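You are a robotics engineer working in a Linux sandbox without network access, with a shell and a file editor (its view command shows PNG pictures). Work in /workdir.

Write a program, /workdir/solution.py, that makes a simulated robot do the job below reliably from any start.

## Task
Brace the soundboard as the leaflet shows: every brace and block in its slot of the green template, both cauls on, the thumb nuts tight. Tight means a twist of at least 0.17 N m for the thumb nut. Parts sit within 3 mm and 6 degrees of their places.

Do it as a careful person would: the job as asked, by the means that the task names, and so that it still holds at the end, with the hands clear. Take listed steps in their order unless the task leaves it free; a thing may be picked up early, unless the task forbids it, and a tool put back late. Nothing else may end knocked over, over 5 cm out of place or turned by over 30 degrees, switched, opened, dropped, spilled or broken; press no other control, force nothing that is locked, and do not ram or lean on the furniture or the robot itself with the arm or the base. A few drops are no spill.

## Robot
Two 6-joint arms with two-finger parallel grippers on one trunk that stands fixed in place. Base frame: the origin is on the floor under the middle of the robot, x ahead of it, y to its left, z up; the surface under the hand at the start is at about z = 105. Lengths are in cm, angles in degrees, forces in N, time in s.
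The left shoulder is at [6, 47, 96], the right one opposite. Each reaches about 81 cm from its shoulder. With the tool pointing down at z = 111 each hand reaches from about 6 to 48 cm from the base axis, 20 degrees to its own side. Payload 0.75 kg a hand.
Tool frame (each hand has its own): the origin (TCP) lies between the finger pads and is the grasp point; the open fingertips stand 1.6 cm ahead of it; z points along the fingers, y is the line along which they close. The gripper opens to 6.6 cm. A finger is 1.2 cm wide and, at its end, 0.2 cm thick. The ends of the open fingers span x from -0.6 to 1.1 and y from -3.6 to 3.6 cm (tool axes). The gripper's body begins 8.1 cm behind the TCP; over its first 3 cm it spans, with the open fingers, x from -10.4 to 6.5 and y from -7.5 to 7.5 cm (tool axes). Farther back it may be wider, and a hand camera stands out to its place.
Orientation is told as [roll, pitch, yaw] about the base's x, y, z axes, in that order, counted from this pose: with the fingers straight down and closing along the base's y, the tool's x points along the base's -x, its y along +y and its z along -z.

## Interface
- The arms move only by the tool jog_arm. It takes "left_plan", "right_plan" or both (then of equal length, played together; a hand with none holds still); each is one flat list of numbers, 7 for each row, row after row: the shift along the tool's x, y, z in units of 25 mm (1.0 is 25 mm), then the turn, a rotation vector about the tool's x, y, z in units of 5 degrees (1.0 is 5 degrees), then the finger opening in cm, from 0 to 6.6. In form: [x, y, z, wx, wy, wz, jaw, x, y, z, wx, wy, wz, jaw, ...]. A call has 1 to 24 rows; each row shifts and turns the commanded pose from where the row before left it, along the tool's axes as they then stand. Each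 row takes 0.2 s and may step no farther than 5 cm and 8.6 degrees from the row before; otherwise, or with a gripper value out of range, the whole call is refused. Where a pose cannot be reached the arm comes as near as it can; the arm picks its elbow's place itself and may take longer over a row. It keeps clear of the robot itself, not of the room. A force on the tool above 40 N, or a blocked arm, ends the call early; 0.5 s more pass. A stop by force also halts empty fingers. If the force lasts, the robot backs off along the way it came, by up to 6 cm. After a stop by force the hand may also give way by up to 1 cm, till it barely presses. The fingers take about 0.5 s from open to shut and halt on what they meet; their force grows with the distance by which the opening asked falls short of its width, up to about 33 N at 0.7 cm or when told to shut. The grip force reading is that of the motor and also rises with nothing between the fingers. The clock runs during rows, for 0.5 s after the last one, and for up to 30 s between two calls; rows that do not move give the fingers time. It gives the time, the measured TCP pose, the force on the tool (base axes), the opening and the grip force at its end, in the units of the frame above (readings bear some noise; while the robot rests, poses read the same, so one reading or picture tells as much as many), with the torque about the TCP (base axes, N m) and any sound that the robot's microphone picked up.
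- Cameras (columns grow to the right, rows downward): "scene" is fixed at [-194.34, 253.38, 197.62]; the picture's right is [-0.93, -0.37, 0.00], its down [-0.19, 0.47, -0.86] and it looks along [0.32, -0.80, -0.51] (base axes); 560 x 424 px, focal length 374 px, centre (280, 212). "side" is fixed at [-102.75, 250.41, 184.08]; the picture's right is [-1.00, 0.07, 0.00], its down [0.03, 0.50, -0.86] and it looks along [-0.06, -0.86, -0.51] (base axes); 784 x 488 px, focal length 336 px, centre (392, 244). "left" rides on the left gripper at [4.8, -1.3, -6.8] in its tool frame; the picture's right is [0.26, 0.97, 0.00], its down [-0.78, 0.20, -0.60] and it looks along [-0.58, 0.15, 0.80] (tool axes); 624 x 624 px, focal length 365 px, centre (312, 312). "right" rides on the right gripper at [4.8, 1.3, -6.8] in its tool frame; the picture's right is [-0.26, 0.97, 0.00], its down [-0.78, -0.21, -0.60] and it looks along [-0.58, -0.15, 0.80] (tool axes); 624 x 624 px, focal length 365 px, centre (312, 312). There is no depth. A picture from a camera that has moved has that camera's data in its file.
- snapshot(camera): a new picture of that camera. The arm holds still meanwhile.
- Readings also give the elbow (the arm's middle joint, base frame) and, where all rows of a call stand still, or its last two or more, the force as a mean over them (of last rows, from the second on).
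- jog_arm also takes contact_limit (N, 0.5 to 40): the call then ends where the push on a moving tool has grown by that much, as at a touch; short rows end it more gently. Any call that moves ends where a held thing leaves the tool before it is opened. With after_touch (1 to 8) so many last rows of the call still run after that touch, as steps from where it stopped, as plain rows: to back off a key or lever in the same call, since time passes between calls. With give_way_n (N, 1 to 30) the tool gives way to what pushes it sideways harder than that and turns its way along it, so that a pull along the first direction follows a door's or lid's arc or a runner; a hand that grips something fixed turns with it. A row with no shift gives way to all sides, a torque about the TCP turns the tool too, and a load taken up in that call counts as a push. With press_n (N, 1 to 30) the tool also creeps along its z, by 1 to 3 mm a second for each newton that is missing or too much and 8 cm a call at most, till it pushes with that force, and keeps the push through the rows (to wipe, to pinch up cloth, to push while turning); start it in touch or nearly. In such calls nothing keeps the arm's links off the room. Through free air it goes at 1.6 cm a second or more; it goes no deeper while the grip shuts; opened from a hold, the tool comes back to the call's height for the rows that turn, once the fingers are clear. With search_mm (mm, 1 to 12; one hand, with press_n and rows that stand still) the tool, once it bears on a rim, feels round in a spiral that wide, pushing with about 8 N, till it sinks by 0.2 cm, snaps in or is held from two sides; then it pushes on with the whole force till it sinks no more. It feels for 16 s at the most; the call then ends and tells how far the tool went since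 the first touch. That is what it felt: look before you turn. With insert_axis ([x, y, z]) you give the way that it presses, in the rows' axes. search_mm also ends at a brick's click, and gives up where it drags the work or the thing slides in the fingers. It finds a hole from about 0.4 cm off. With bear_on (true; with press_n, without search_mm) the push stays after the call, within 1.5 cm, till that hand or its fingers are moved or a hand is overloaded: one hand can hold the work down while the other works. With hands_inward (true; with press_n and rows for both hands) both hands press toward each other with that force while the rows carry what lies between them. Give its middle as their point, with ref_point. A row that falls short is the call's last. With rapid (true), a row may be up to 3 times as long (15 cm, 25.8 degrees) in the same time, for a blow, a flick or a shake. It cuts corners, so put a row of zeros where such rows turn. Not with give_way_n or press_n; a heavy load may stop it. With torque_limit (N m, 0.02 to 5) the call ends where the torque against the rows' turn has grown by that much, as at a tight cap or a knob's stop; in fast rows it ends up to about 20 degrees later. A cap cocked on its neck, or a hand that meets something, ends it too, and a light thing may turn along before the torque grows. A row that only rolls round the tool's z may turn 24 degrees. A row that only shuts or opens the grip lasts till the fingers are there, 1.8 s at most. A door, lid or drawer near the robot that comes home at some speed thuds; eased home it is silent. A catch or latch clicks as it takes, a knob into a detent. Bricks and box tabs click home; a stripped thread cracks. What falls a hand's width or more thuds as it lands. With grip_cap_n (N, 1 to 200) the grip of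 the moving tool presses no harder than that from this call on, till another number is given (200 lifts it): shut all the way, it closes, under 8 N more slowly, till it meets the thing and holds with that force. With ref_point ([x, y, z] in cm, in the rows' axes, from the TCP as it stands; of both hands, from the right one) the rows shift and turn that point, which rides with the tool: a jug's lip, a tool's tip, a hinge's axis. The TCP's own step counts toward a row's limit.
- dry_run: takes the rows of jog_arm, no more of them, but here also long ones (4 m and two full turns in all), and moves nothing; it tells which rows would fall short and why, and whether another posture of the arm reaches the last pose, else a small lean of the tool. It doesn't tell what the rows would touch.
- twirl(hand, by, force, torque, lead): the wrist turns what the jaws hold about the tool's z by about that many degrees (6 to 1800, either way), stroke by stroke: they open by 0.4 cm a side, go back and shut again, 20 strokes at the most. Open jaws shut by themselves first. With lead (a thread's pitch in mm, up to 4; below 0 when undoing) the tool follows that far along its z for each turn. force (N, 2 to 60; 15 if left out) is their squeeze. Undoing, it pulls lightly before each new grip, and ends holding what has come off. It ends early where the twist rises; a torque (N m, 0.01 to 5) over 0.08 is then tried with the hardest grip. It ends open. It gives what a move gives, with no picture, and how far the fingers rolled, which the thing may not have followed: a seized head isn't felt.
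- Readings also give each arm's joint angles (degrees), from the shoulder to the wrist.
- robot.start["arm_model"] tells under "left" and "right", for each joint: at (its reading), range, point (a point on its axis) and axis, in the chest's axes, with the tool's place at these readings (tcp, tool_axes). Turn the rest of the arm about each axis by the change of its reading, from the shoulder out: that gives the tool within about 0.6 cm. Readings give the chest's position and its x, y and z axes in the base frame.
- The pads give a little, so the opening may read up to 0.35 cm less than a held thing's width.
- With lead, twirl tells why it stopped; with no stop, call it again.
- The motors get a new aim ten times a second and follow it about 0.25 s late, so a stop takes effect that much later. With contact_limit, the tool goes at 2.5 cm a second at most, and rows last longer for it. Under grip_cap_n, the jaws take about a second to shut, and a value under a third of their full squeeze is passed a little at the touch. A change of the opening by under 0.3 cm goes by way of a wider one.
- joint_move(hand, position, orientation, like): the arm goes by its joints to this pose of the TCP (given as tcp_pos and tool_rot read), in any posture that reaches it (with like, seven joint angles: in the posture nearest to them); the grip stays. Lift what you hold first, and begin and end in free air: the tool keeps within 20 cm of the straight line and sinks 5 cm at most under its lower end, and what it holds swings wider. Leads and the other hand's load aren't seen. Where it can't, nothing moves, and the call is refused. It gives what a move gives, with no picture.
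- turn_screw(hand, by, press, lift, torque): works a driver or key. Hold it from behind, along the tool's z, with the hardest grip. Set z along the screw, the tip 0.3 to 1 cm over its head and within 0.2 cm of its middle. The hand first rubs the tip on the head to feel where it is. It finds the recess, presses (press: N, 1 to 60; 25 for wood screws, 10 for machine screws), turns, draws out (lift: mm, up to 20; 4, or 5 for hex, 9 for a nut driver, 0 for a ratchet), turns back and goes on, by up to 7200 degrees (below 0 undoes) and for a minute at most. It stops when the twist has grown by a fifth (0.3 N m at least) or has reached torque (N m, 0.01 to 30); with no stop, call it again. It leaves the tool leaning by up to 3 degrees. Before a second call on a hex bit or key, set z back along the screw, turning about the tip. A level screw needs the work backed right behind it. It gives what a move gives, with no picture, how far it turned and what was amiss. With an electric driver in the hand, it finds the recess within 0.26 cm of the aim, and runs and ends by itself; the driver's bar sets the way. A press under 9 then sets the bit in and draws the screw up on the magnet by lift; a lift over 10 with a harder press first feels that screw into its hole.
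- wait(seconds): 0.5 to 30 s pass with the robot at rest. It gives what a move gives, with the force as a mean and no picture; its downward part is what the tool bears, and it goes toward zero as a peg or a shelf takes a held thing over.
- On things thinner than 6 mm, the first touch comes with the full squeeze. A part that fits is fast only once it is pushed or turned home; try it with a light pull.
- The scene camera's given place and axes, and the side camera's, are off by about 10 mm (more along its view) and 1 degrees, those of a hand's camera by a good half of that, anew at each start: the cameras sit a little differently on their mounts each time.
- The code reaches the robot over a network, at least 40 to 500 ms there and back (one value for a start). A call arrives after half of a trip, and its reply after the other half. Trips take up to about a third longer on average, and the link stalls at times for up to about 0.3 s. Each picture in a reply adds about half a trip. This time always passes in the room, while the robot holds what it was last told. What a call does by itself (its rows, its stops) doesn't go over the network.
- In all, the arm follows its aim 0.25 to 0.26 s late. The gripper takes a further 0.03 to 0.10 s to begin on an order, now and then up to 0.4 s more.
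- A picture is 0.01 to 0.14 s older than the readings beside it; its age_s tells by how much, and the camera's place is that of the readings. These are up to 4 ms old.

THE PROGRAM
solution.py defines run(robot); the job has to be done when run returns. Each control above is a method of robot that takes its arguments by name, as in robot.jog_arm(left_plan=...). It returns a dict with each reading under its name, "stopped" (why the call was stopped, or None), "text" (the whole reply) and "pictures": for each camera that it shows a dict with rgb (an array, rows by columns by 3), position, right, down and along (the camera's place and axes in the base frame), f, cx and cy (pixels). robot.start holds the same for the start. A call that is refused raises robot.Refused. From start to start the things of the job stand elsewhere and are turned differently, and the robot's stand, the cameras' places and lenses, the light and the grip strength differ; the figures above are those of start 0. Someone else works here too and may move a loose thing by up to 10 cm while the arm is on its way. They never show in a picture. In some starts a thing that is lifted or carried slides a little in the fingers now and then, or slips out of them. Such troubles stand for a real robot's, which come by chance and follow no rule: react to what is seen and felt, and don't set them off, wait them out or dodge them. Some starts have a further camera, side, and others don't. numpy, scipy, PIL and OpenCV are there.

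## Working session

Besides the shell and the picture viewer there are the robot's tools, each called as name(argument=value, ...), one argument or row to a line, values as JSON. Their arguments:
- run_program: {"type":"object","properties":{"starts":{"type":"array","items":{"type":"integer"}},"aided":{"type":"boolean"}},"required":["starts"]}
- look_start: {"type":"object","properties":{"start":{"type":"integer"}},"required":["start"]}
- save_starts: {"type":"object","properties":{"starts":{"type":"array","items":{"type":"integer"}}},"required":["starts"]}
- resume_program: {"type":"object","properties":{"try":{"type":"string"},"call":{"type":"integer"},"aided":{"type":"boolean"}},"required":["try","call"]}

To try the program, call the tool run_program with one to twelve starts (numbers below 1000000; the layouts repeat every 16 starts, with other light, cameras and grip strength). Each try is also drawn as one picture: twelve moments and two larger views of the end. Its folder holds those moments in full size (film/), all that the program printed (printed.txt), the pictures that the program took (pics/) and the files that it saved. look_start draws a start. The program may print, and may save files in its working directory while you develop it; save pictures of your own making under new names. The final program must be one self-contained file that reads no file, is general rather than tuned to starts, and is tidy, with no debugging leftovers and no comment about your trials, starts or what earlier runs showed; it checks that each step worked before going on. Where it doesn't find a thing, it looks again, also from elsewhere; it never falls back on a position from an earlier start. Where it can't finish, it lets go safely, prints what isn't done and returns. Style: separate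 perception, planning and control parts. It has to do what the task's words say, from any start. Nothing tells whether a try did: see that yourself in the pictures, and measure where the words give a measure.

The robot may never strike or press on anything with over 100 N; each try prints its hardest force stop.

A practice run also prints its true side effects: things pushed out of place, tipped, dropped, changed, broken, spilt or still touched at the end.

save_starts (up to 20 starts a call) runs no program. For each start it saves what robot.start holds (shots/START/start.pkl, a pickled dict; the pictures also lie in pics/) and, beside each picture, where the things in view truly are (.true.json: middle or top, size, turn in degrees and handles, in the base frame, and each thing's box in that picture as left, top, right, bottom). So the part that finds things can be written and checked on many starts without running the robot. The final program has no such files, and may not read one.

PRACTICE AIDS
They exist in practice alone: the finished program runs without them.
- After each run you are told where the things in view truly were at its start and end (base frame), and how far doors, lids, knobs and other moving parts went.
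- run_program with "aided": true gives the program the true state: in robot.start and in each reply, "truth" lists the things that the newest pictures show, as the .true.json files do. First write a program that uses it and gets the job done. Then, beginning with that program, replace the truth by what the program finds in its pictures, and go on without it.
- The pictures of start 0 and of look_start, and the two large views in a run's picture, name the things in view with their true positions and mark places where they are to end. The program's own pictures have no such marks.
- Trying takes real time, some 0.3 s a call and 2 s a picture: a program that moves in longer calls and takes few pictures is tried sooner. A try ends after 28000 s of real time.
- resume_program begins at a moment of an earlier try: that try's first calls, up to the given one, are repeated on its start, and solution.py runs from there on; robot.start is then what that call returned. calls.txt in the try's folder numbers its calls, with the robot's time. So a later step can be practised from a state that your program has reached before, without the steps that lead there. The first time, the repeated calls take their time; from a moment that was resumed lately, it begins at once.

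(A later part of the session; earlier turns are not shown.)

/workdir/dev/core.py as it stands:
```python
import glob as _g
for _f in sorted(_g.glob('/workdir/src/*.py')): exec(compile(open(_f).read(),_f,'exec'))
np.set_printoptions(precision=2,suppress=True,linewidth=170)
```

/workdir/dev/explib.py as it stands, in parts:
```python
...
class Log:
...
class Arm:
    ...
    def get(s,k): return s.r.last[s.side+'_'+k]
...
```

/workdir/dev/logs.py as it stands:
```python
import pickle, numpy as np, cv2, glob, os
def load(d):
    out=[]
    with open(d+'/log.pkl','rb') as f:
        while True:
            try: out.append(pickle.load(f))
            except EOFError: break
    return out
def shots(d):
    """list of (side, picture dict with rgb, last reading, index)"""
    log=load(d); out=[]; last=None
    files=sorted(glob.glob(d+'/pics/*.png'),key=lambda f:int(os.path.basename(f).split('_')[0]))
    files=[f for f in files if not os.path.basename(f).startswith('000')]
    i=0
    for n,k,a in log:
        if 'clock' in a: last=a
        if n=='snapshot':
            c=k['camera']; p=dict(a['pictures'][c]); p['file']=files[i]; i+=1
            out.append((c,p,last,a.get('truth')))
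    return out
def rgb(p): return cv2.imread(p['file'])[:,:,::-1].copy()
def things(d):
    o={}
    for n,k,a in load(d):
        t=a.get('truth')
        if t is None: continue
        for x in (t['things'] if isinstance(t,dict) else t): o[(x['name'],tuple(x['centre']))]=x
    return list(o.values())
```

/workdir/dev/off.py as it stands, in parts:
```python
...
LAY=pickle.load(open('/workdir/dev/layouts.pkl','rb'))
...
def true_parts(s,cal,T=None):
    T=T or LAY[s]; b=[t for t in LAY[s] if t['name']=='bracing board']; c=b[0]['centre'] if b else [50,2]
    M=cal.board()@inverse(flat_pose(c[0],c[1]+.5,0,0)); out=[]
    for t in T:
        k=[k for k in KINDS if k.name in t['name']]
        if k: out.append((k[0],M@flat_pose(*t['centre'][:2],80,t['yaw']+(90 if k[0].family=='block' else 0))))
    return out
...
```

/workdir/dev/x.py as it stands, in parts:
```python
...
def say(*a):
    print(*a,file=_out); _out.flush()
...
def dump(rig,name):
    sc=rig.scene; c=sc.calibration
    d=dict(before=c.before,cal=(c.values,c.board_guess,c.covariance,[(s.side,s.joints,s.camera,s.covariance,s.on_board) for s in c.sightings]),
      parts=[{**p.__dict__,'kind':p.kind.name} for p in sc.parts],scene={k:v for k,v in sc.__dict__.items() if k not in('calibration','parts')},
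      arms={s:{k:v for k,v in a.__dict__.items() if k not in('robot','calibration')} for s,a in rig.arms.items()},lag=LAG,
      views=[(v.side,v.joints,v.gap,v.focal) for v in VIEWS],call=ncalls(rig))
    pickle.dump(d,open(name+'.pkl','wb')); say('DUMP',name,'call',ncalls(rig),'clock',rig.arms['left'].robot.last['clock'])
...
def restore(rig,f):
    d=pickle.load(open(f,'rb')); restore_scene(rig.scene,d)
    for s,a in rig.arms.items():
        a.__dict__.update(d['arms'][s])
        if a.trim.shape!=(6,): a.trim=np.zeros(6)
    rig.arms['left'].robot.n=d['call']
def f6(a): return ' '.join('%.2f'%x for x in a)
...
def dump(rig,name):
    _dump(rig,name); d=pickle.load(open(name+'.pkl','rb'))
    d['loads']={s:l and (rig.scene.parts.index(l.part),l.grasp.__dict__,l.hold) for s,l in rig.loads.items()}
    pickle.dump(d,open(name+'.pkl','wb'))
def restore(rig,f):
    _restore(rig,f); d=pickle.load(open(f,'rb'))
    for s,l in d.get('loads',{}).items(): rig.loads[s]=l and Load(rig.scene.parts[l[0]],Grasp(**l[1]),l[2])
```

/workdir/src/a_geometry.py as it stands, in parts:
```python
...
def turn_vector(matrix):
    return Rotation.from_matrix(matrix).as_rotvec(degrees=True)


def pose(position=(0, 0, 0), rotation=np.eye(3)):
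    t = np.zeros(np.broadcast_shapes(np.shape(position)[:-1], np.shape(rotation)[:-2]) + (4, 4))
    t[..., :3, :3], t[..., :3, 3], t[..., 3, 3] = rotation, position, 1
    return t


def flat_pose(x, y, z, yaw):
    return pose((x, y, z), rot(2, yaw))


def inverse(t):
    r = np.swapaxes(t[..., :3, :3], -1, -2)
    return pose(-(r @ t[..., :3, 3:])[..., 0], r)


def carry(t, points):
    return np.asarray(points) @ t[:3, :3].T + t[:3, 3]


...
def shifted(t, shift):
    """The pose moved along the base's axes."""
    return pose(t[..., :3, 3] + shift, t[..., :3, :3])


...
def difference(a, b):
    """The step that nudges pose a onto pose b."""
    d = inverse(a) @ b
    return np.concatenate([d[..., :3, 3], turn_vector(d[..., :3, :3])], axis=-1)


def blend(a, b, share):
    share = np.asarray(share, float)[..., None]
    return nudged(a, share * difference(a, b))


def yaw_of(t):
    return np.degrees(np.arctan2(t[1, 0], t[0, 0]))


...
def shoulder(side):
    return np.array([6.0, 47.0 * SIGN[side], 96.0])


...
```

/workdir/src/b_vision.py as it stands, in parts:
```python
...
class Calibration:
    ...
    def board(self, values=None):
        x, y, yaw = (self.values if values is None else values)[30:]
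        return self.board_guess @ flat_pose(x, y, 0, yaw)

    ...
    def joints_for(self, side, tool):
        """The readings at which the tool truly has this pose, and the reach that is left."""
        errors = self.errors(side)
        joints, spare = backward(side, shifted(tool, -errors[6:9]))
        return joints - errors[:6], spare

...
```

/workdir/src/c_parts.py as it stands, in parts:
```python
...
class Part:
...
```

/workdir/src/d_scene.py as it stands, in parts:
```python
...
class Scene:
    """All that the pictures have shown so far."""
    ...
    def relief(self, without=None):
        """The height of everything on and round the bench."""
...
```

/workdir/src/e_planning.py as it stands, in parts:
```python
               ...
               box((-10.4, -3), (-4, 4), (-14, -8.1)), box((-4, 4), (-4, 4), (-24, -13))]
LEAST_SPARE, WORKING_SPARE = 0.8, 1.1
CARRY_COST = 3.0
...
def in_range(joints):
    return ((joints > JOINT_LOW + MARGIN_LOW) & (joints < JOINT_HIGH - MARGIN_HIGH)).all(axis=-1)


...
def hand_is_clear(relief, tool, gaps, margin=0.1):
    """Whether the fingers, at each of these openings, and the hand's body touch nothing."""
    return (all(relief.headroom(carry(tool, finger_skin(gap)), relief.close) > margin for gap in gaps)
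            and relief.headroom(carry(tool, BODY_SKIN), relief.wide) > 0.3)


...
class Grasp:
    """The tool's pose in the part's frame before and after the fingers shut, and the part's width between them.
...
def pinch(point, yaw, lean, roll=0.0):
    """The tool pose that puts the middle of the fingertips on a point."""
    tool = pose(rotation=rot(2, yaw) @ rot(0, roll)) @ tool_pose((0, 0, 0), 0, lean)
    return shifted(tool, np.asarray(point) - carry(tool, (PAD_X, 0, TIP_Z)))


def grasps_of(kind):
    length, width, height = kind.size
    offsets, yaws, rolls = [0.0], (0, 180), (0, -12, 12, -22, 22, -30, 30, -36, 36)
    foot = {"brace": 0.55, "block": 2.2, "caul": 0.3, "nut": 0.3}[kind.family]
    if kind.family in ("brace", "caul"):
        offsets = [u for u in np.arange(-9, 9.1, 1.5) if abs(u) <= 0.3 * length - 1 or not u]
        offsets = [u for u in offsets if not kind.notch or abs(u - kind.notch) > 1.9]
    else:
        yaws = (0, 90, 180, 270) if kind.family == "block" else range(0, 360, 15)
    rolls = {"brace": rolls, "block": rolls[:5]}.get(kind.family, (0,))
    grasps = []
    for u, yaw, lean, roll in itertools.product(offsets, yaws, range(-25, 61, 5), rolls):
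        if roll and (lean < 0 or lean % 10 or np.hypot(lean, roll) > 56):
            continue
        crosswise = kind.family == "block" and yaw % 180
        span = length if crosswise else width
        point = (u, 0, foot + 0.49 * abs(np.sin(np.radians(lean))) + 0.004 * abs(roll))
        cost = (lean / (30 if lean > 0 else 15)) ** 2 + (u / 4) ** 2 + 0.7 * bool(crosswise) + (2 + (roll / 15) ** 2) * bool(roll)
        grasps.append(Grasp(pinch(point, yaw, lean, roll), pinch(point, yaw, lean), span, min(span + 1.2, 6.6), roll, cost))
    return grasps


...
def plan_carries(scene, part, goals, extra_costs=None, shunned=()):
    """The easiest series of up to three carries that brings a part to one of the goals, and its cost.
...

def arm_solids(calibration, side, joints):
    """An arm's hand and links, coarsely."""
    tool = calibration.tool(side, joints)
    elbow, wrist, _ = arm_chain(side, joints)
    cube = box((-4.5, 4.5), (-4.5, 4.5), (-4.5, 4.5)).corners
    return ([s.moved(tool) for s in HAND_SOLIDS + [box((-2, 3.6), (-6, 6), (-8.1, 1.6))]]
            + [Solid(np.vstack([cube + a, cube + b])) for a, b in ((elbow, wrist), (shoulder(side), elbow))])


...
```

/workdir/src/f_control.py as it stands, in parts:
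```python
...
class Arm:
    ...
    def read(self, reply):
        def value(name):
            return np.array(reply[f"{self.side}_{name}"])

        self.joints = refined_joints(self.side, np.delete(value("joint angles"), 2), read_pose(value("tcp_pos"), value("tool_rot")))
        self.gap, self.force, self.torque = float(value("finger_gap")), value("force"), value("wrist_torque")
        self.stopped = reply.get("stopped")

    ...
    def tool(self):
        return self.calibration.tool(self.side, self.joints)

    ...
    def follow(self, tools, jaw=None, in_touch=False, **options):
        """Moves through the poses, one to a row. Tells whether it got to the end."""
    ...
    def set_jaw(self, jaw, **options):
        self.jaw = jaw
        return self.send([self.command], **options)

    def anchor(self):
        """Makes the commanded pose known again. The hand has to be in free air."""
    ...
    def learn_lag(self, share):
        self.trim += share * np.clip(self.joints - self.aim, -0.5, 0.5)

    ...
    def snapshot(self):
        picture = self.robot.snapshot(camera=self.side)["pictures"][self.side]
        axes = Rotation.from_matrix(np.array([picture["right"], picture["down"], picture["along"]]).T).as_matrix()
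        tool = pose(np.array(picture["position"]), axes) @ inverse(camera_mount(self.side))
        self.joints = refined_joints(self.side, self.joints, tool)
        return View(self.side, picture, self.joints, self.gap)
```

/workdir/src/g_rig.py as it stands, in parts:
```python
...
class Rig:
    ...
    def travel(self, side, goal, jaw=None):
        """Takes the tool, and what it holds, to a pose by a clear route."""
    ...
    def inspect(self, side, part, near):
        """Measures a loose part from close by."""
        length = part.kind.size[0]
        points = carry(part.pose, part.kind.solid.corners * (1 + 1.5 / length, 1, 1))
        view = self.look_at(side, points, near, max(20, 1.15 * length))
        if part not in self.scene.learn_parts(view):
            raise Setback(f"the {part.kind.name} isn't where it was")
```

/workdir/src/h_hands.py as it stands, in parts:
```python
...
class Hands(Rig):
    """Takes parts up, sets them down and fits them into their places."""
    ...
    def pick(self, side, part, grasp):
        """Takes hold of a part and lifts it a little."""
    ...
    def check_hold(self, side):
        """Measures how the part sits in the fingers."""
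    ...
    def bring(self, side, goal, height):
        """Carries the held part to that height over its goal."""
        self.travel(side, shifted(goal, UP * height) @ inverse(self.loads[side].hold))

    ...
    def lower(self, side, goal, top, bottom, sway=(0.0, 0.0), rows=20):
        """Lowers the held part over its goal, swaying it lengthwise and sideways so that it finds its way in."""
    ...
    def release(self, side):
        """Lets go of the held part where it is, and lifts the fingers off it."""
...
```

```bash
cd /workdir
python - <<'EOF'
def sub(f,a,b,n=1):
    s=open(f).read(); assert s.count(a)>=1,(f,a); open(f,'w').write(s.replace(a,b,n))
f='/workdir/src/e_planning.py'
sub(f,'''def grasps_of(kind):
    length, width, height = kind.size
    offsets, yaws, rolls = [0.0], (0, 180), (0, -12, 12, -22, 22, -30, 30, -36, 36)
    foot = {"brace": 0.55, "block": 2.2, "caul": 0.3, "nut": 0.3}[kind.family]
''','''def nut_pinch(yaw, lean):
    return pose(rotation=rot(2, yaw)) @ pinch((0, 0, 1.0), 0, lean) @ pose((0, 0, 0.5))


def grasps_of(kind):
    length, width, height = kind.size
    if kind is NUT:
        return [Grasp(nut_pinch(yaw, lean), nut_pinch(yaw, lean), width, width + 1.2, 0, (lean / 30) ** 2)
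                for yaw in range(0, 360, 15) for lean in range(0, 61, 5)]
    offsets, yaws, rolls = [0.0], (0, 180), (0, -12, 12, -22, 22, -30, 30, -36, 36)
    foot = {"brace": 0.55, "block": 2.2, "caul": 0.3}[kind.family]
''')
sub(f,'''        yaws = (0, 90, 180, 270) if kind.family == "block" else range(0, 360, 15)''','''        yaws = (0, 90, 180, 270)''')
sub(f,'''def arm_solids(''','''def plan_stroke(calibration, relief, side, seat):
    """The widest clockwise sweep by which a hand can turn a nut that sits at this point: tool poses, 5 degrees apart."""
    outward = seat - shoulder(side)
    yaws = np.degrees(np.arctan2(outward[1], outward[0])) + np.arange(140, -141, -5)
    best = np.zeros((0, 4, 4))
    for lean in range(0, 56, 5):
        tools = shifted(nut_pinch(yaws, lean), seat)
        joints, spare = calibration.joints_for(side, shifted(tools, 0.5 * UP))
        good = (spare > STROKE_SPARE) & in_range(joints) & (joints[:, 4] > 22)
        good[good] = [hand_is_clear(relief, tool, (2.5, 3.7), 0.05) for tool in tools[good]]
        edges = np.flatnonzero(np.diff(np.r_[0, good, 0]))
        for first, last in zip(edges[::2], edges[1::2]):
            if last - first > 1.1 * len(best):
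                best = tools[first:last]
    return best


def arm_solids(''')
sub(f,'LEAST_SPARE, WORKING_SPARE = 0.8, 1.1','LEAST_SPARE, WORKING_SPARE, STROKE_SPARE = 0.8, 1.1, 1.6')
EOF
cat > solution.py <<'EOF'
import sys; sys.path.insert(0,'/workdir/dev')
exec(open('/workdir/dev/core.py').read()); exec(open('/workdir/dev/x.py').read())
def run(robot):
    r=Log(robot); rig=Hands(r); sc=rig.scene; restore(rig,'/workdir/runs/017_start0/cauls.pkl')
    L,R=rig.arms['left'],rig.arms['right']
    kind,place=PLACES[18]; G=sc.board@place
    c,cost,p=min([(*plan_carries(sc,p,[G@flat_pose(0,0,0,a) for a in range(0,360,15)]),p) for p in sc.parts if p.kind is kind and not p.placed],key=lambda x:x[1])
    say([(x.side,x.grasp.cost) for x in c],cost,p.pose[:3,3]); c=c[0]
    yaw=yaw_of(p.pose); rig.inspect(c.side,p,p.pose@c.grasp.tool); p.pose=flat_pose(*p.pose[:3,3],yaw)
    rig.pick(c.side,p,c.grasp)
    rig.bring('right',c.goal,2.4); rig.check_hold('right'); H=inverse(rig.loads['right'].hold); G=c.goal
    R.follow([shifted(G,UP*h)@H for h in (1.9,1.5)]); R.learn_lag(.5)
    say('low',f6(rig.lower('right',G,1.3,.7,(.2,.2))),R.force)
    say('low',f6(rig.lower('right',G,.7,.25,(.1,.1),9)),R.force)
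    rig.release('right'); p.slot=18; p.pose=G
    S=plan_stroke(sc.calibration,sc.relief(p),'right',G[:3,3]); say(len(S),difference(nut_pinch(0,0),pose(rotation=S[len(S)//2][:3,:3])))
    dump(rig,'far')
    def st(tag,T): 
        d=R.tool@inverse(T); c=carry(R.tool,(PAD_X,0,1.1))-carry(T,(PAD_X,0,1.1))
        t=[(t['centre'],t['yaw'],t['tilt']) for t in r.last.get('truth',[]) if 'nut' in t['name'] and t['centre'][2]>83]
        say(tag,f6(c),'rot',f6(turn_vector(d[:3,:3])),'F',R.force,'T',R.torque,'gap',R.gap,t,r.last['clock'])
    z=.5; rig.travel('right',shifted(S[len(S)//2],UP*2.5),3.7); R.snapshot(); R.follow([shifted(S[len(S)//2],UP*h) for h in (1.8,1.1,.5)]); at=len(S)//2; stops=0
    for k in range(45):
        R.follow(shifted(S[:at+1][::-1][1::2],UP*z).tolist()+[shifted(S[0],UP*z)],3.7,rapid=True); R.anchor(); 
        if k%6==0: st('back',shifted(S[0],UP*z))
        R.set_jaw(0)
        if k%6==0: st('shut',shifted(S[0],UP*z))
        way=[blend(S[int(i)],S[min(int(i)+1,len(S)-1)],i%1) for i in np.linspace(0,len(S)-1,int(len(S)/1.6)+1)[1:]]
        ok=R.follow(shifted(np.array(way),UP*z),in_touch=True,torque_limit=.15); 
        at=int(np.argmin(np.linalg.norm(difference(R.tool,S)[:,3:],axis=1))); st('turn%d@%d'%(k,at),shifted(S[at],UP*z))
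        z=max(0,z-at*5/3800)
        R.set_jaw(3.7)
        stops+=not ok
        if stops==3: break
    dump(rig,'x')
EOF
```

```text
(no output)
```

resume_program(
  try="017_start0",
  call=78,
  aided=true,
)

```text
start 0: the program ran to its end; ended at 466 s after 203 calls; force stops 0; side effects: br board is still touched; picture: runs/020_start0/film.png
truly, at the start (base frame, cm): lower cross brace middle [47.8, 35.2, 80.8], turned -3.0 degrees; upper cross brace middle [48.3, 38.6, 80.8], turned -1.0 degrees; long tone bar middle [45.5, 61.2, 80.6], turned -46.0 degrees; short tone bar middle [50.5, 47.2, 80.6], turned -120.0 degrees; shoulder bar middle [70.7, 51.8, 80.8], turned -65.0 degrees; finger brace middle [33.4, 32.3, 80.6], turned 0.0 degrees; short brace middle [37.1, 55.8, 80.6], turned -110.0 degrees; finger brace middle [41.9, 46.2, 80.6], turned -20.0 degrees; short brace middle [51.3, 31.6, 80.6], turned -9.0 degrees; neck block middle [56.5, -46.7, 83.0], turned -179.0 degrees; tail block middle [40.1, -46.1, 83.2], turned -122.0 degrees; walnut caul middle [51.1, -19.4, 80.7], turned 4.0 degrees; walnut caul middle [47.9, -28.0, 80.7], turned 1.0 degrees; thumb nut middle [49.3, -41.4, 80.7], turned -39.0 degrees; bracing board middle [50.0, 7.0, 83.3], turned -90.0 degrees
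truly, at the end (base frame, cm): lower cross brace middle [47.8, 35.2, 80.8], turned -3.0 degrees; upper cross brace middle [48.3, 38.6, 80.8], turned -1.0 degrees; long tone bar middle [45.5, 61.2, 80.6], turned -46.0 degrees; short tone bar middle [50.5, 47.2, 80.6], turned -120.0 degrees; shoulder bar middle [70.7, 51.8, 80.8], turned -65.0 degrees; finger brace middle [41.9, 46.2, 80.6], turned -20.0 degrees; short brace middle [51.3, 31.6, 80.6], turned -9.0 degrees; neck block middle [56.5, -46.7, 83.0], turned -179.0 degrees; tail block middle [40.1, -46.1, 83.2], turned -122.0 degrees; walnut caul middle [49.4, 4.1, 84.6], turned -3.0 degrees; walnut caul middle [48.9, -8.1, 84.6], turned -2.0 degrees; thumb nut middle [74.8, -27.2, 80.7], turned -55.0 degrees; thumb nut middle [62.9, -5.4, 82.7], turned 50.0 degrees; bracing board middle [49.5, 5.6, 83.3], turned -93.0 degrees; leaflet middle [77.9, 7.0, 93.3], turned -90.0 degrees
```

```bash
cd /workdir/runs/020_start0; cat notes.txt | cut -c1-200
```

```text
[('right', 1.7777777777777777)] 5.598564501128838 [ 67.67 -27.35  80.  ]
confirm ('0.14 -0.03 0.00 0.00 0.00 -4.46', '0.01 0.01 0.00 0.00 0.00 5.70', np.float64(0.72))
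pick miss -0.10 -0.01 -0.02 0.32 -0.07 -0.03 gap 2.33 after -0.13 0.03 -0.02 0.22 -0.07 -0.11
hold [0.07 0.01 -0.05 0.07 -0.04 -0.00 | 0.06 0.02 0.03 0.34 0.32 0.30 | 0.95] [0.06 0.00 -0.05 0.08 -0.02 -0.00 | 0.09 0.03 0.04 0.53 0.49 0.60 | 0.95]
low -0.11 -0.07 1.18 -0.12 0.39 -0.41 [-12.1  -8.2   2. ]
low -0.27 -0.17 1.17 -0.33 0.96 -0.26 [-8.  -7.   4.8]
15 [  0.32   0.     2.1  -13.73 -43.56 -33.14]
DUMP far call 95 clock 144.5
back 0.10 -0.27 -0.05 rot -0.40 -0.02 -0.35 F [-13.2  -6.2   1.1] T [-0.04 -0.12 -0.09] gap 3.75 [([50.0, 5.5, 84.6], 0.0, 0), ([50.0, -6.7, 84.6], 0.0, 0), ([64.8, -6.3, 86.5], -112.0, 58)] 148.4
shut -0.15 -0.03 -0.05 rot -0.33 0.10 0.28 F [-12.5  -7.5   3.8] T [-0.07 -0.05 -0.02] gap 0.53 [([50.1, 5.5, 84.6], 0.0, 0), ([50.1, -6.7, 84.6], 0.0, 0)] 149.3
turn0@14 -0.07 -0.06 -0.02 rot -0.24 0.06 0.13 F [-12.5 -12.5   2. ] T [0.09 0.09 0.08] gap 0.53 [([50.0, 5.5, 84.6], 0.0, 0), ([50.0, -6.7, 84.6], 0.0, 0)] 152.5
turn1@14 -0.02 -0.13 0.05 rot -0.18 -0.16 -0.00 F [-12.  -11.6   1.5] T [0.12 0.01 0.11] gap 0.53 [([50.0, 5.4, 84.6], 0.0, 0), ([50.0, -6.7, 84.6], 0.0, 0)] 160.5
turn2@14 -0.00 -0.18 0.05 rot -0.18 0.07 0.09 F [-11.4 -10.1   0.5] T [0.07 0.02 0.07] gap 0.52 [([50.0, 5.4, 84.6], 0.0, 0), ([50.0, -6.8, 84.6], 0.0, 0)] 167.9
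turn3@14 0.06 -0.17 0.03 rot -0.24 -0.06 -0.48 F [-11.9 -11.1   0. ] T [ 0.09 -0.11  0.14] gap 0.5 [([50.0, 5.4, 84.6], 0.0, 0), ([50.0, -6.8, 84.6], 0.0, 0)] 174.8
turn4@14 0.06 -0.15 0.07 rot -0.17 0.16 -0.12 F [-8.3 -9.9  0.2] T [0.13 0.01 0.06] gap 0.5 [([50.1, 5.4, 84.6], 0.0, 0), ([50.1, -6.8, 84.6], 0.0, 0)] 181.6
turn5@14 0.03 -0.16 0.09 rot -0.23 -0.09 -0.48 F [-12.8 -11.3   1. ] T [ 0.11 -0.04  0.11] gap 0.52 [([50.0, 5.4, 84.6], 0.0, 0), ([50.1, -6.8, 84.6], 0.0, 0)] 188.5
back 0.03 -0.22 0.00 rot -0.55 -0.09 -0.27 F [-12.8  -5.6   1.1] T [-0.01 -0.13 -0.13] gap 3.69 [([50.0, 5.4, 84.6], 0.0, 0), ([50.1, -6.8, 84.6], 0.0, 0)] 191.8
shut -0.13 -0.05 0.03 rot -0.45 -0.14 0.31 F [-13.5  -6.8   2.5] T [-0.05 -0.06 -0.07] gap 0.51 [([50.1, 5.4, 84.6], 0.0, 0), ([50.1, -6.8, 84.6], 0.0, 0)] 192.8
turn6@14 0.02 -0.24 0.07 rot -0.25 0.05 -0.28 F [-11.5 -10.9   1.2] T [0.11 0.07 0.01] gap 0.51 [([50.0, 5.4, 84.6], 0.0, 0), ([50.0, -6.8, 84.6], 0.0, 0)] 195.9
turn7@14 0.03 -0.23 0.04 rot -0.18 -0.05 -0.10 F [-11.  -11.4   1.1] T [ 0.09  0.03 -0.01] gap 0.52 [([50.0, 5.3, 84.6], 0.0, 0), ([50.0, -6.8, 84.6], 0.0, 0)] 203.3
turn8@14 0.08 -0.27 0.05 rot -0.31 0.04 -0.55 F [-6.4 -5.5  0.4] T [0.11 0.06 0.09] gap 0.49 [([50.0, 5.3, 84.6], 0.0, 0), ([50.0, -6.9, 84.6], 0.0, 0)] 211.5
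turn9@14 0.06 -0.31 0.02 rot -0.18 -0.05 0.11 F [-9.6 -9.7  0.4] T [0.06 0.02 0.11] gap 0.52 [([50.0, 5.3, 84.6], 0.0, 0), ([50.0, -6.9, 84.6], 0.0, 0)] 218.1
turn10@14 0.10 -0.33 0.04 rot -0.20 -0.14 -0.10 F [-9.2 -9.9  1.2] T [0.06 0.04 0.06] gap 0.52 [([50.0, 5.3, 84.6], 0.0, 0), ([50.0, -6.9, 84.6], 0.0, 0)] 224.9
turn11@14 0.07 -0.37 0.01 rot -0.19 -0.05 -0.10 F [-10.3 -11.4   0.6] T [0.08 0.   0.08] gap 0.54 [([50.0, 5.3, 84.6], 0.0, 0), ([49.9, -6.9, 84.6], 0.0, 0)] 232.2
back -0.08 -0.30 -0.09 rot -0.58 -0.02 -0.11 F [-13.3  -5.2   0.9] T [-0.01 -0.09 -0.09] gap 3.72 [([50.0, 5.3, 84.6], 0.0, 0), ([49.9, -6.9, 84.6], 0.0, 0)] 235.4
shut -0.19 -0.13 -0.06 rot -0.30 -0.03 0.19 F [-10.1  -5.    2.3] T [ 0.03 -0.04 -0.01] gap 0.52 [([50.0, 5.3, 84.6], 0.0, 0), ([50.0, -6.9, 84.6], 0.0, 0)] 236.3
turn12@14 0.06 -0.39 0.02 rot -0.05 -0.27 -0.14 F [-10.7 -10.8   0.5] T [ 0.12 -0.01  0.09] gap 0.53 [([50.0, 5.2, 84.6], 0.0, 0), ([49.9, -6.9, 84.6], 0.0, 0)] 239.5
turn13@14 0.07 -0.41 -0.06 rot -0.17 0.04 -0.19 F [ -8.5 -10.1   0.6] T [ 0.09 -0.01  0.09] gap 0.53 [([50.0, 5.2, 84.6], 0.0, 0), ([50.0, -7.0, 84.6], 0.0, 0)] 246.5
turn14@14 0.09 -0.42 -0.02 rot -0.04 -0.07 -0.25 F [ -9.7 -10.7   1.3] T [0.09 0.05 0.09] gap 0.53 [([50.0, 5.2, 84.6], 0.0, 0), ([49.9, -7.0, 84.6], 0.0, 0)] 252.9
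turn15@14 0.07 -0.49 0.03 rot -0.18 0.16 -0.20 F [-10.5 -10.2   1.5] T [0.05 0.01 0.09] gap 0.53 [([49.9, 5.2, 84.6], -1.0, 0), ([49.9, -7.0, 84.6], 0.0, 0)] 260.2
turn16@14 0.17 -0.48 0.01 rot -0.18 -0.15 -0.28 F [-10.5 -10.8   1.2] T [0.09 0.   0.09] gap 0.51 [([49.9, 5.2, 84.6], -1.0, 0), ([49.9, -7.0, 84.6], 0.0, 0)] 267.3
turn17@14 0.14 -0.52 -0.05 rot 0.02 -0.18 -0.27 F [-11.1 -11.4   0.7] T [0.13 0.01 0.1 ] gap 0.55 [([49.9, 5.1, 84.6], -1.0, 0), ([49.9, -7.0, 84.6], 0.0, 0)] 274.1
back -0.10 -0.34 -0.17 rot -0.79 0.07 -0.49 F [-14.4  -7.    1.1] T [ 0.13 -0.1  -0.09] gap 3.73 [([49.9, 5.1, 84.6], -1.0, 0), ([49.9, -7.0, 84.6], 0.0, 0)] 278.1
shut -0.20 -0.20 -0.13 rot -0.66 0.09 -0.12 F [-8.7 -3.5  2.7] T [-0.08  0.03  0.04] gap 0.5 [([50.0, 5.1, 84.6], 0.0, 0), ([49.9, -7.0, 84.6], 0.0, 0)] 279.0
turn18@14 0.21 -0.52 -0.06 rot -0.17 0.04 -0.29 F [ -9.3 -10.1   0.6] T [0.1  0.   0.08] gap 0.5 [([49.9, 5.1, 84.6], -1.0, 0), ([49.9, -7.0, 84.6], 0.0, 0)] 281.8
turn19@14 0.27 -0.55 0.03 rot -0.18 0.05 -0.30 F [ -9.8 -10.4   0.9] T [0.07 0.02 0.1 ] gap 0.54 [([49.9, 5.1, 84.6], -1.0, 0), ([49.9, -7.1, 84.6], -1.0, 0)] 288.2
turn20@14 0.29 -0.56 -0.01 rot -0.23 0.27 -0.26 F [-9.5 -9.8  1.1] T [0.11 0.02 0.09] gap 0.53 [([49.9, 5.1, 84.6], -1.0, 0), ([49.9, -7.1, 84.6], 0.0, 0)] 295.4
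turn21@14 0.27 -0.60 0.06 rot -0.17 0.04 -0.39 F [-10.6 -11.3   1.2] T [0.14 0.02 0.12] gap 0.51 [([49.9, 5.1, 84.6], -1.0, 0), ([49.9, -7.1, 84.6], 0.0, 0)] 303.1
turn22@14 0.27 -0.62 -0.02 rot -0.18 0.05 -0.30 F [-10.8 -11.6   1.9] T [0.09 0.01 0.07] gap 0.53 [([49.9, 5.1, 84.6], -1.0, 0), ([49.8, -7.1, 84.6], -1.0, 0)] 310.3
turn23@14 0.34 -0.67 0.06 rot -0.46 0.07 -0.58 F [-12.1 -12.4   2.2] T [0.08 0.03 0.07] gap 0.51 [([49.9, 5.0, 84.6], -1.0, 0), ([49.8, -7.1, 84.6], -1.0, 0)] 317.5
back 0.07 -0.30 -0.07 rot -0.62 -0.09 -0.48 F [-12.5  -6.    1.3] T [-0.05 -0.09 -0.05] gap 3.74 [([49.9, 5.0, 84.6], -1.0, 0), ([49.8, -7.1, 84.6], 0.0, 0)] 320.6
shut -0.14 -0.07 -0.06 rot -0.48 0.03 0.47 F [-9.4 -5.5  1.2] T [-0.07  0.03  0.07] gap 0.53 [([49.9, 5.0, 84.6], -1.0, 0), ([49.8, -7.1, 84.6], 0.0, 0)] 321.6
turn24@14 0.34 -0.70 -0.02 rot -0.19 0.16 -0.52 F [-10.8 -11.1   1.5] T [0.01 0.03 0.06] gap 0.53 [([49.9, 5.0, 84.6], -1.0, 0), ([49.8, -7.1, 84.6], -1.0, 0)] 324.3
turn25@14 0.31 -0.73 0.02 rot -0.24 0.15 -0.67 F [-11.4 -11.    1.6] T [0.15 0.03 0.05] gap 0.5 [([49.9, 5.0, 84.6], -1.0, 0), ([49.8, -7.2, 84.6], -1.0, 0)] 331.1
turn26@14 0.40 -0.75 0.02 rot -0.23 0.12 -0.87 F [-10.3  -9.    0. ] T [0.11 0.06 0.12] gap 0.46 [([49.9, 5.0, 84.6], -1.0, 0), ([49.8, -7.2, 84.6], -1.0, 0)] 338.6
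turn27@14 0.39 -0.78 -0.03 rot -0.23 0.25 -0.66 F [-12.4 -11.9   1. ] T [0.07 0.   0.09] gap 0.51 [([49.9, 4.9, 84.6], -1.0, 0), ([49.8, -7.2, 84.6], -1.0, 0)] 345.8
turn28@14 0.46 -0.80 -0.02 rot -0.10 0.03 -0.83 F [-10.1 -10.7   1.2] T [ 0.08  0.04 -0.01] gap 0.5 [([49.9, 4.9, 84.6], -1.0, 0), ([49.8, -7.2, 84.6], 0.0, 0)] 352.9
turn29@14 0.68 -1.02 0.02 rot -0.05 -0.16 -1.05 F [-11.6 -13.    1. ] T [0.08 0.01 0.02] gap 0.23 [([49.7, 4.8, 84.6], -1.0, 0), ([49.7, -7.4, 84.6], -1.0, 0)] 359.6
back 0.10 -0.20 -0.12 rot -0.52 -0.12 0.02 F [-13.4  -5.4   1. ] T [-0.05 -0.16 -0.09] gap 3.74 [([49.7, 4.8, 84.6], -1.0, 0), ([49.7, -7.4, 84.6], -1.0, 0)] 362.9
shut -0.18 0.16 -0.10 rot -0.23 0.15 0.58 F [-8.8 -5.1  3.5] T [-0.1   0.04 -0.03] gap 0.28 [([49.8, 4.8, 84.6], -1.0, 0), ([49.7, -7.4, 84.6], -1.0, 0)] 363.9
STOP right stopped in row 9 (right hand): the held thing left the tool; the commanded pose is now the measured one
turn30@11 0.41 -0.07 0.05 rot 0.84 0.33 0.49 F [9.  9.1 0.9] T [-0.11  0.01 -0.03] gap 0.0 [([49.6, 4.7, 84.6], -2.0, 0), ([49.5, -7.5, 84.6], -1.0, 0)] 366.9
turn31@14 -0.11 -0.02 0.08 rot 0.08 -0.06 -0.13 F [-9.5 -9.9  0.7] T [0.06 0.04 0.02] gap 0.01 [([49.6, 4.7, 84.6], -2.0, 0), ([49.4, -7.6, 84.6], -1.0, 0)] 374.7
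turn32@14 -0.02 -0.02 0.07 rot -0.09 0.02 -0.02 F [-9.1 -9.4  1.1] T [0.07 0.   0.03] gap 0.01 [([49.6, 4.6, 84.6], -2.0, 0), ([49.4, -7.6, 84.6], -1.0, 0)] 381.2
turn33@14 0.02 0.01 0.07 rot -0.04 -0.17 -0.16 F [-10.4  -9.7   0.9] T [0.09 0.02 0.05] gap 0.01 [([49.6, 4.5, 84.6], -2.0, 0), ([49.3, -7.7, 84.6], -1.0, 0)] 388.8
turn34@14 -0.02 0.04 0.05 rot 0.10 -0.07 -0.12 F [-10.1  -9.4   0.8] T [0.08 0.01 0.04] gap 0.0 [([49.5, 4.5, 84.6], -2.0, 0), ([49.3, -7.8, 84.6], -1.0, 0)] 396.2
turn35@14 0.04 0.01 0.08 rot 0.23 -0.19 -0.18 F [-10.2  -9.8   0.6] T [ 0.06 -0.06  0.05] gap 0.0 [([49.5, 4.4, 84.6], -2.0, 0), ([49.2, -7.8, 84.6], -2.0, 0)] 403.1
back 0.10 -0.36 -0.11 rot -0.48 0.03 -0.23 F [-12.6  -6.    0.9] T [-0.05 -0.11 -0.12] gap 3.72 [([49.5, 4.4, 84.6], -2.0, 0), ([49.2, -7.9, 84.6], -2.0, 0)] 406.2
shut 0.08 -0.31 -0.08 rot -0.37 0.07 -0.15 F [-11.   -4.5   1.9] T [-0.05 -0.01  0.01] gap 0.02 [([49.5, 4.4, 84.6], -2.0, 0), ([49.2, -7.9, 84.6], -2.0, 0)] 407.1
turn36@14 -0.05 0.09 0.00 rot 0.18 0.02 -0.04 F [-9.8 -9.8  0.9] T [0.08 0.   0.  ] gap 0.02 [([49.5, 4.4, 84.6], -2.0, 0), ([49.2, -7.9, 84.6], -2.0, 0)] 409.9
turn37@14 0.01 0.08 -0.06 rot 0.02 -0.06 -0.09 F [-10.   -9.3   1.2] T [0.07 0.02 0.02] gap 0.0 [([49.5, 4.3, 84.6], -2.0, 0), ([49.2, -7.9, 84.6], -2.0, 0)] 416.7
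turn38@14 0.05 0.08 0.04 rot 0.04 -0.07 0.02 F [-10.5 -10.9   1.4] T [0.12 0.01 0.06] gap 0.0 [([49.5, 4.3, 84.6], -3.0, 0), ([49.1, -7.9, 84.6], -2.0, 0)] 423.2
turn39@14 0.07 -0.01 0.01 rot 0.10 -0.18 -0.32 F [-10.2 -10.8   1.3] T [0.12 0.   0.09] gap 0.0 [([49.4, 4.3, 84.6], -3.0, 0), ([49.1, -8.0, 84.6], -2.0, 0)] 429.9
turn40@14 -0.04 0.04 0.01 rot 0.18 0.02 -0.14 F [-9.2 -9.5  1.3] T [0.06 0.03 0.03] gap 0.0 [([49.4, 4.2, 84.6], -3.0, 0), ([49.0, -8.0, 84.6], -2.0, 0)] 437.1
turn41@14 -0.03 -0.02 -0.02 rot 0.04 -0.08 0.23 F [-10.1  -9.4   1.2] T [0.07 0.02 0.04] gap 0.0 [([49.4, 4.2, 84.6], -3.0, 0), ([49.0, -8.0, 84.6], -2.0, 0)] 443.5
back 0.11 -0.28 -0.05 rot -0.60 -0.02 -0.61 F [-13.   -5.1   0.9] T [-0.05 -0.1  -0.07] gap 3.7 [([49.4, 4.2, 84.6], -3.0, 0), ([49.0, -8.0, 84.6], -2.0, 0)] 446.6
shut 0.06 -0.18 0.03 rot -0.34 -0.19 -0.08 F [-10.2  -4.2   1.5] T [-0.02 -0.15 -0.11] gap 0.01 [([49.4, 4.2, 84.6], -3.0, 0), ([49.0, -8.0, 84.6], -2.0, 0)] 447.6
turn42@14 -0.05 0.10 0.08 rot -0.05 -0.17 0.03 F [-10.1 -10.6   0.8] T [ 0.13 -0.01  0.07] gap 0.01 [([49.4, 4.2, 84.6], -3.0, 0), ([49.0, -8.0, 84.6], -2.0, 0)] 450.8
turn43@14 0.00 -0.02 0.08 rot 0.16 -0.06 -0.05 F [-11.1 -10.9   1. ] T [ 0.16 -0.03  0.06] gap 0.0 [([49.4, 4.2, 84.6], -3.0, 0), ([49.0, -8.1, 84.6], -2.0, 0)] 458.4
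turn44@14 -0.08 0.07 -0.02 rot 0.17 0.04 0.26 F [-10.7  -9.7   1.1] T [0.06 0.02 0.05] gap 0.0 [([49.4, 4.2, 84.6], -3.0, 0), ([49.0, -8.1, 84.6], -2.0, 0)] 465.4
DUMP x call 281 clock 466.3
```

```bash
cd /workdir
cd dev; cat > t_plan.py <<'EOF'
from off import *
import sys
def true_scene(s,pull=0):
    sc=Scene(); b=[t for t in LAY[s] if t['name']=='bracing board']; c=b[0]['centre'] if b else [50,2]
    sc.calibration.board_guess=flat_pose(c[0],c[1]+.5,0,0); sc.home=sc.board
    sc.parts=[Part(k,T) for k,T in true_parts(s,sc.calibration)]
    sc.calibration.board_guess=flat_pose(c[0]-pull,c[1]+.5,0,0)
    sc.bench_limits=lambda:(np.array([-21.3,-63]),np.array([38.7,62])); sc.bare[:]=1
    return sc
def gdesc(g):
    T=g.held; return 'u%.0f/l%.0f'%(carry(T,(PAD_X,0,TIP_Z))[0],np.degrees(np.arccos(-T[2,2])))+('/r%d'%g.roll if g.roll else '')
def goals_of(k,G): return [G] if k.notch else [G@flat_pose(0,0,0,a) for a in range(0,360,15 if k is NUT else 180)]
if __name__=='__main__':
  for s in map(int,sys.argv[2:]):
    sc=true_scene(s,float(sys.argv[1])); o=[]; t0=time.time()
    for n,(k,G) in enumerate(PLACES):
        G=sc.board@G
        P=[p for p in sc.parts if p.kind is k and not p.placed]
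        if not P: o.append('%d:none'%n); continue
        R=[(*plan_carries(sc,p,goals_of(k,G)),p) for p in P]
        c,cost,p=min(R,key=lambda r:r[1])
        if not c: o.append('%d:FAIL(%.0f,%.0f,%.0f)'%(n,*p.pose[:2,3],yaw_of(p.pose)))
        elif len(c)>1 or cost>7: o.append('%d:'%n+'>'.join(x.side[0]+(gdesc(x.grasp) if x.grasp.roll or x.grasp.cost>2.5 else '') for x in c))
        p.pose=G; p.slot=n
    st=[max(len(plan_stroke(sc.calibration,sc.relief(p),side,p.pose[:3,3])) for side in SIDES)*5-5 for p in sorted([p for p in sc.parts if p.kind is NUT],key=lambda p:p.slot)]
    print(s,' '.join(o),st,'%.0fs'%(time.time()-t0),flush=True)
EOF
(python t_plan.py 12 0 1 2 3 4 5 6 7 > ../tmp/p1.txt &  python t_plan.py 12 8 9 10 11 12 13 14 15 > ../tmp/p2.txt; wait); cat ../tmp/p1.txt ../tmp/p2.txt
```

```text
0 4:lu-2/l20/r12>l 12:FAIL(40,-46,-32) 18:r [280, 120, 280, 140] 8s
1 0:lu6/l25 1:FAIL(74,36,-6) 4:FAIL(57,45,10) 9:r>r 12:FAIL(53,-35,5) 13:ru-6/l40 16:FAIL(76,-42,153) 18:ru-0/l55 [280, 30, 280, 15] 8s
2 4:FAIL(56,23,6) 6:lu0/l20/r-22>l 10:l>l 12:r 18:none [280, 130, 280] 7s
3 1:FAIL(47,25,-1) 4:FAIL(49,40,-90) 6:l 9:r 10:ru0/l20/r30>r [280, 160, 280, 280] 9s
4 6:lu0/l50>l 10:lu0/l10/r-30>l 12:FAIL(78,-20,101) [280, 120, 280, 140] 8s
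5 12:FAIL(55,-37,155) 18:none [280, 120, 280] 7s
6 0:l>l 3:lu2/l30/r-30>l 9:r 12:FAIL(74,-48,-71) [280, 100, 280, 100] 9s
7 1:lu6/l40 4:FAIL(48,38,0) 11:r 12:ru0/l50>lu0/l50 [280, 80, 280, 120] 11s
8 9:ru0/l50 10:lu0/l20/r30>l 12:FAIL(35,-30,140) [280, 120, 280, 140] 10s
9 10:l>l 12:FAIL(57,-34,-118) [280, 120, 280, 140] 9s
10 3:lu0/l0/r22>l 4:FAIL(44,38,-1) 9:ru0/l20/r-30>r 10:lu0/l10/r12>l 12:r>ru0/l55 18:none [280, 100, 280] 7s
11 4:FAIL(41,31,-11) 12:r>r [280, 130, 280, 280] 10s
12 4:FAIL(47,35,-179) 12:r 17:r 18:none [280, 130, 280] 6s
13 12:FAIL(68,-32,-161) [280, 120, 280, 140] 8s
14 3:lu2/l20/r12>l 4:FAIL(42,39,164) 12:r>ru0/l55 [280, 100, 280, 170] 12s
15 4:FAIL(45,43,1) 10:lu0/l20/r22>l 12:r [280, 130, 280, 280] 10s
```

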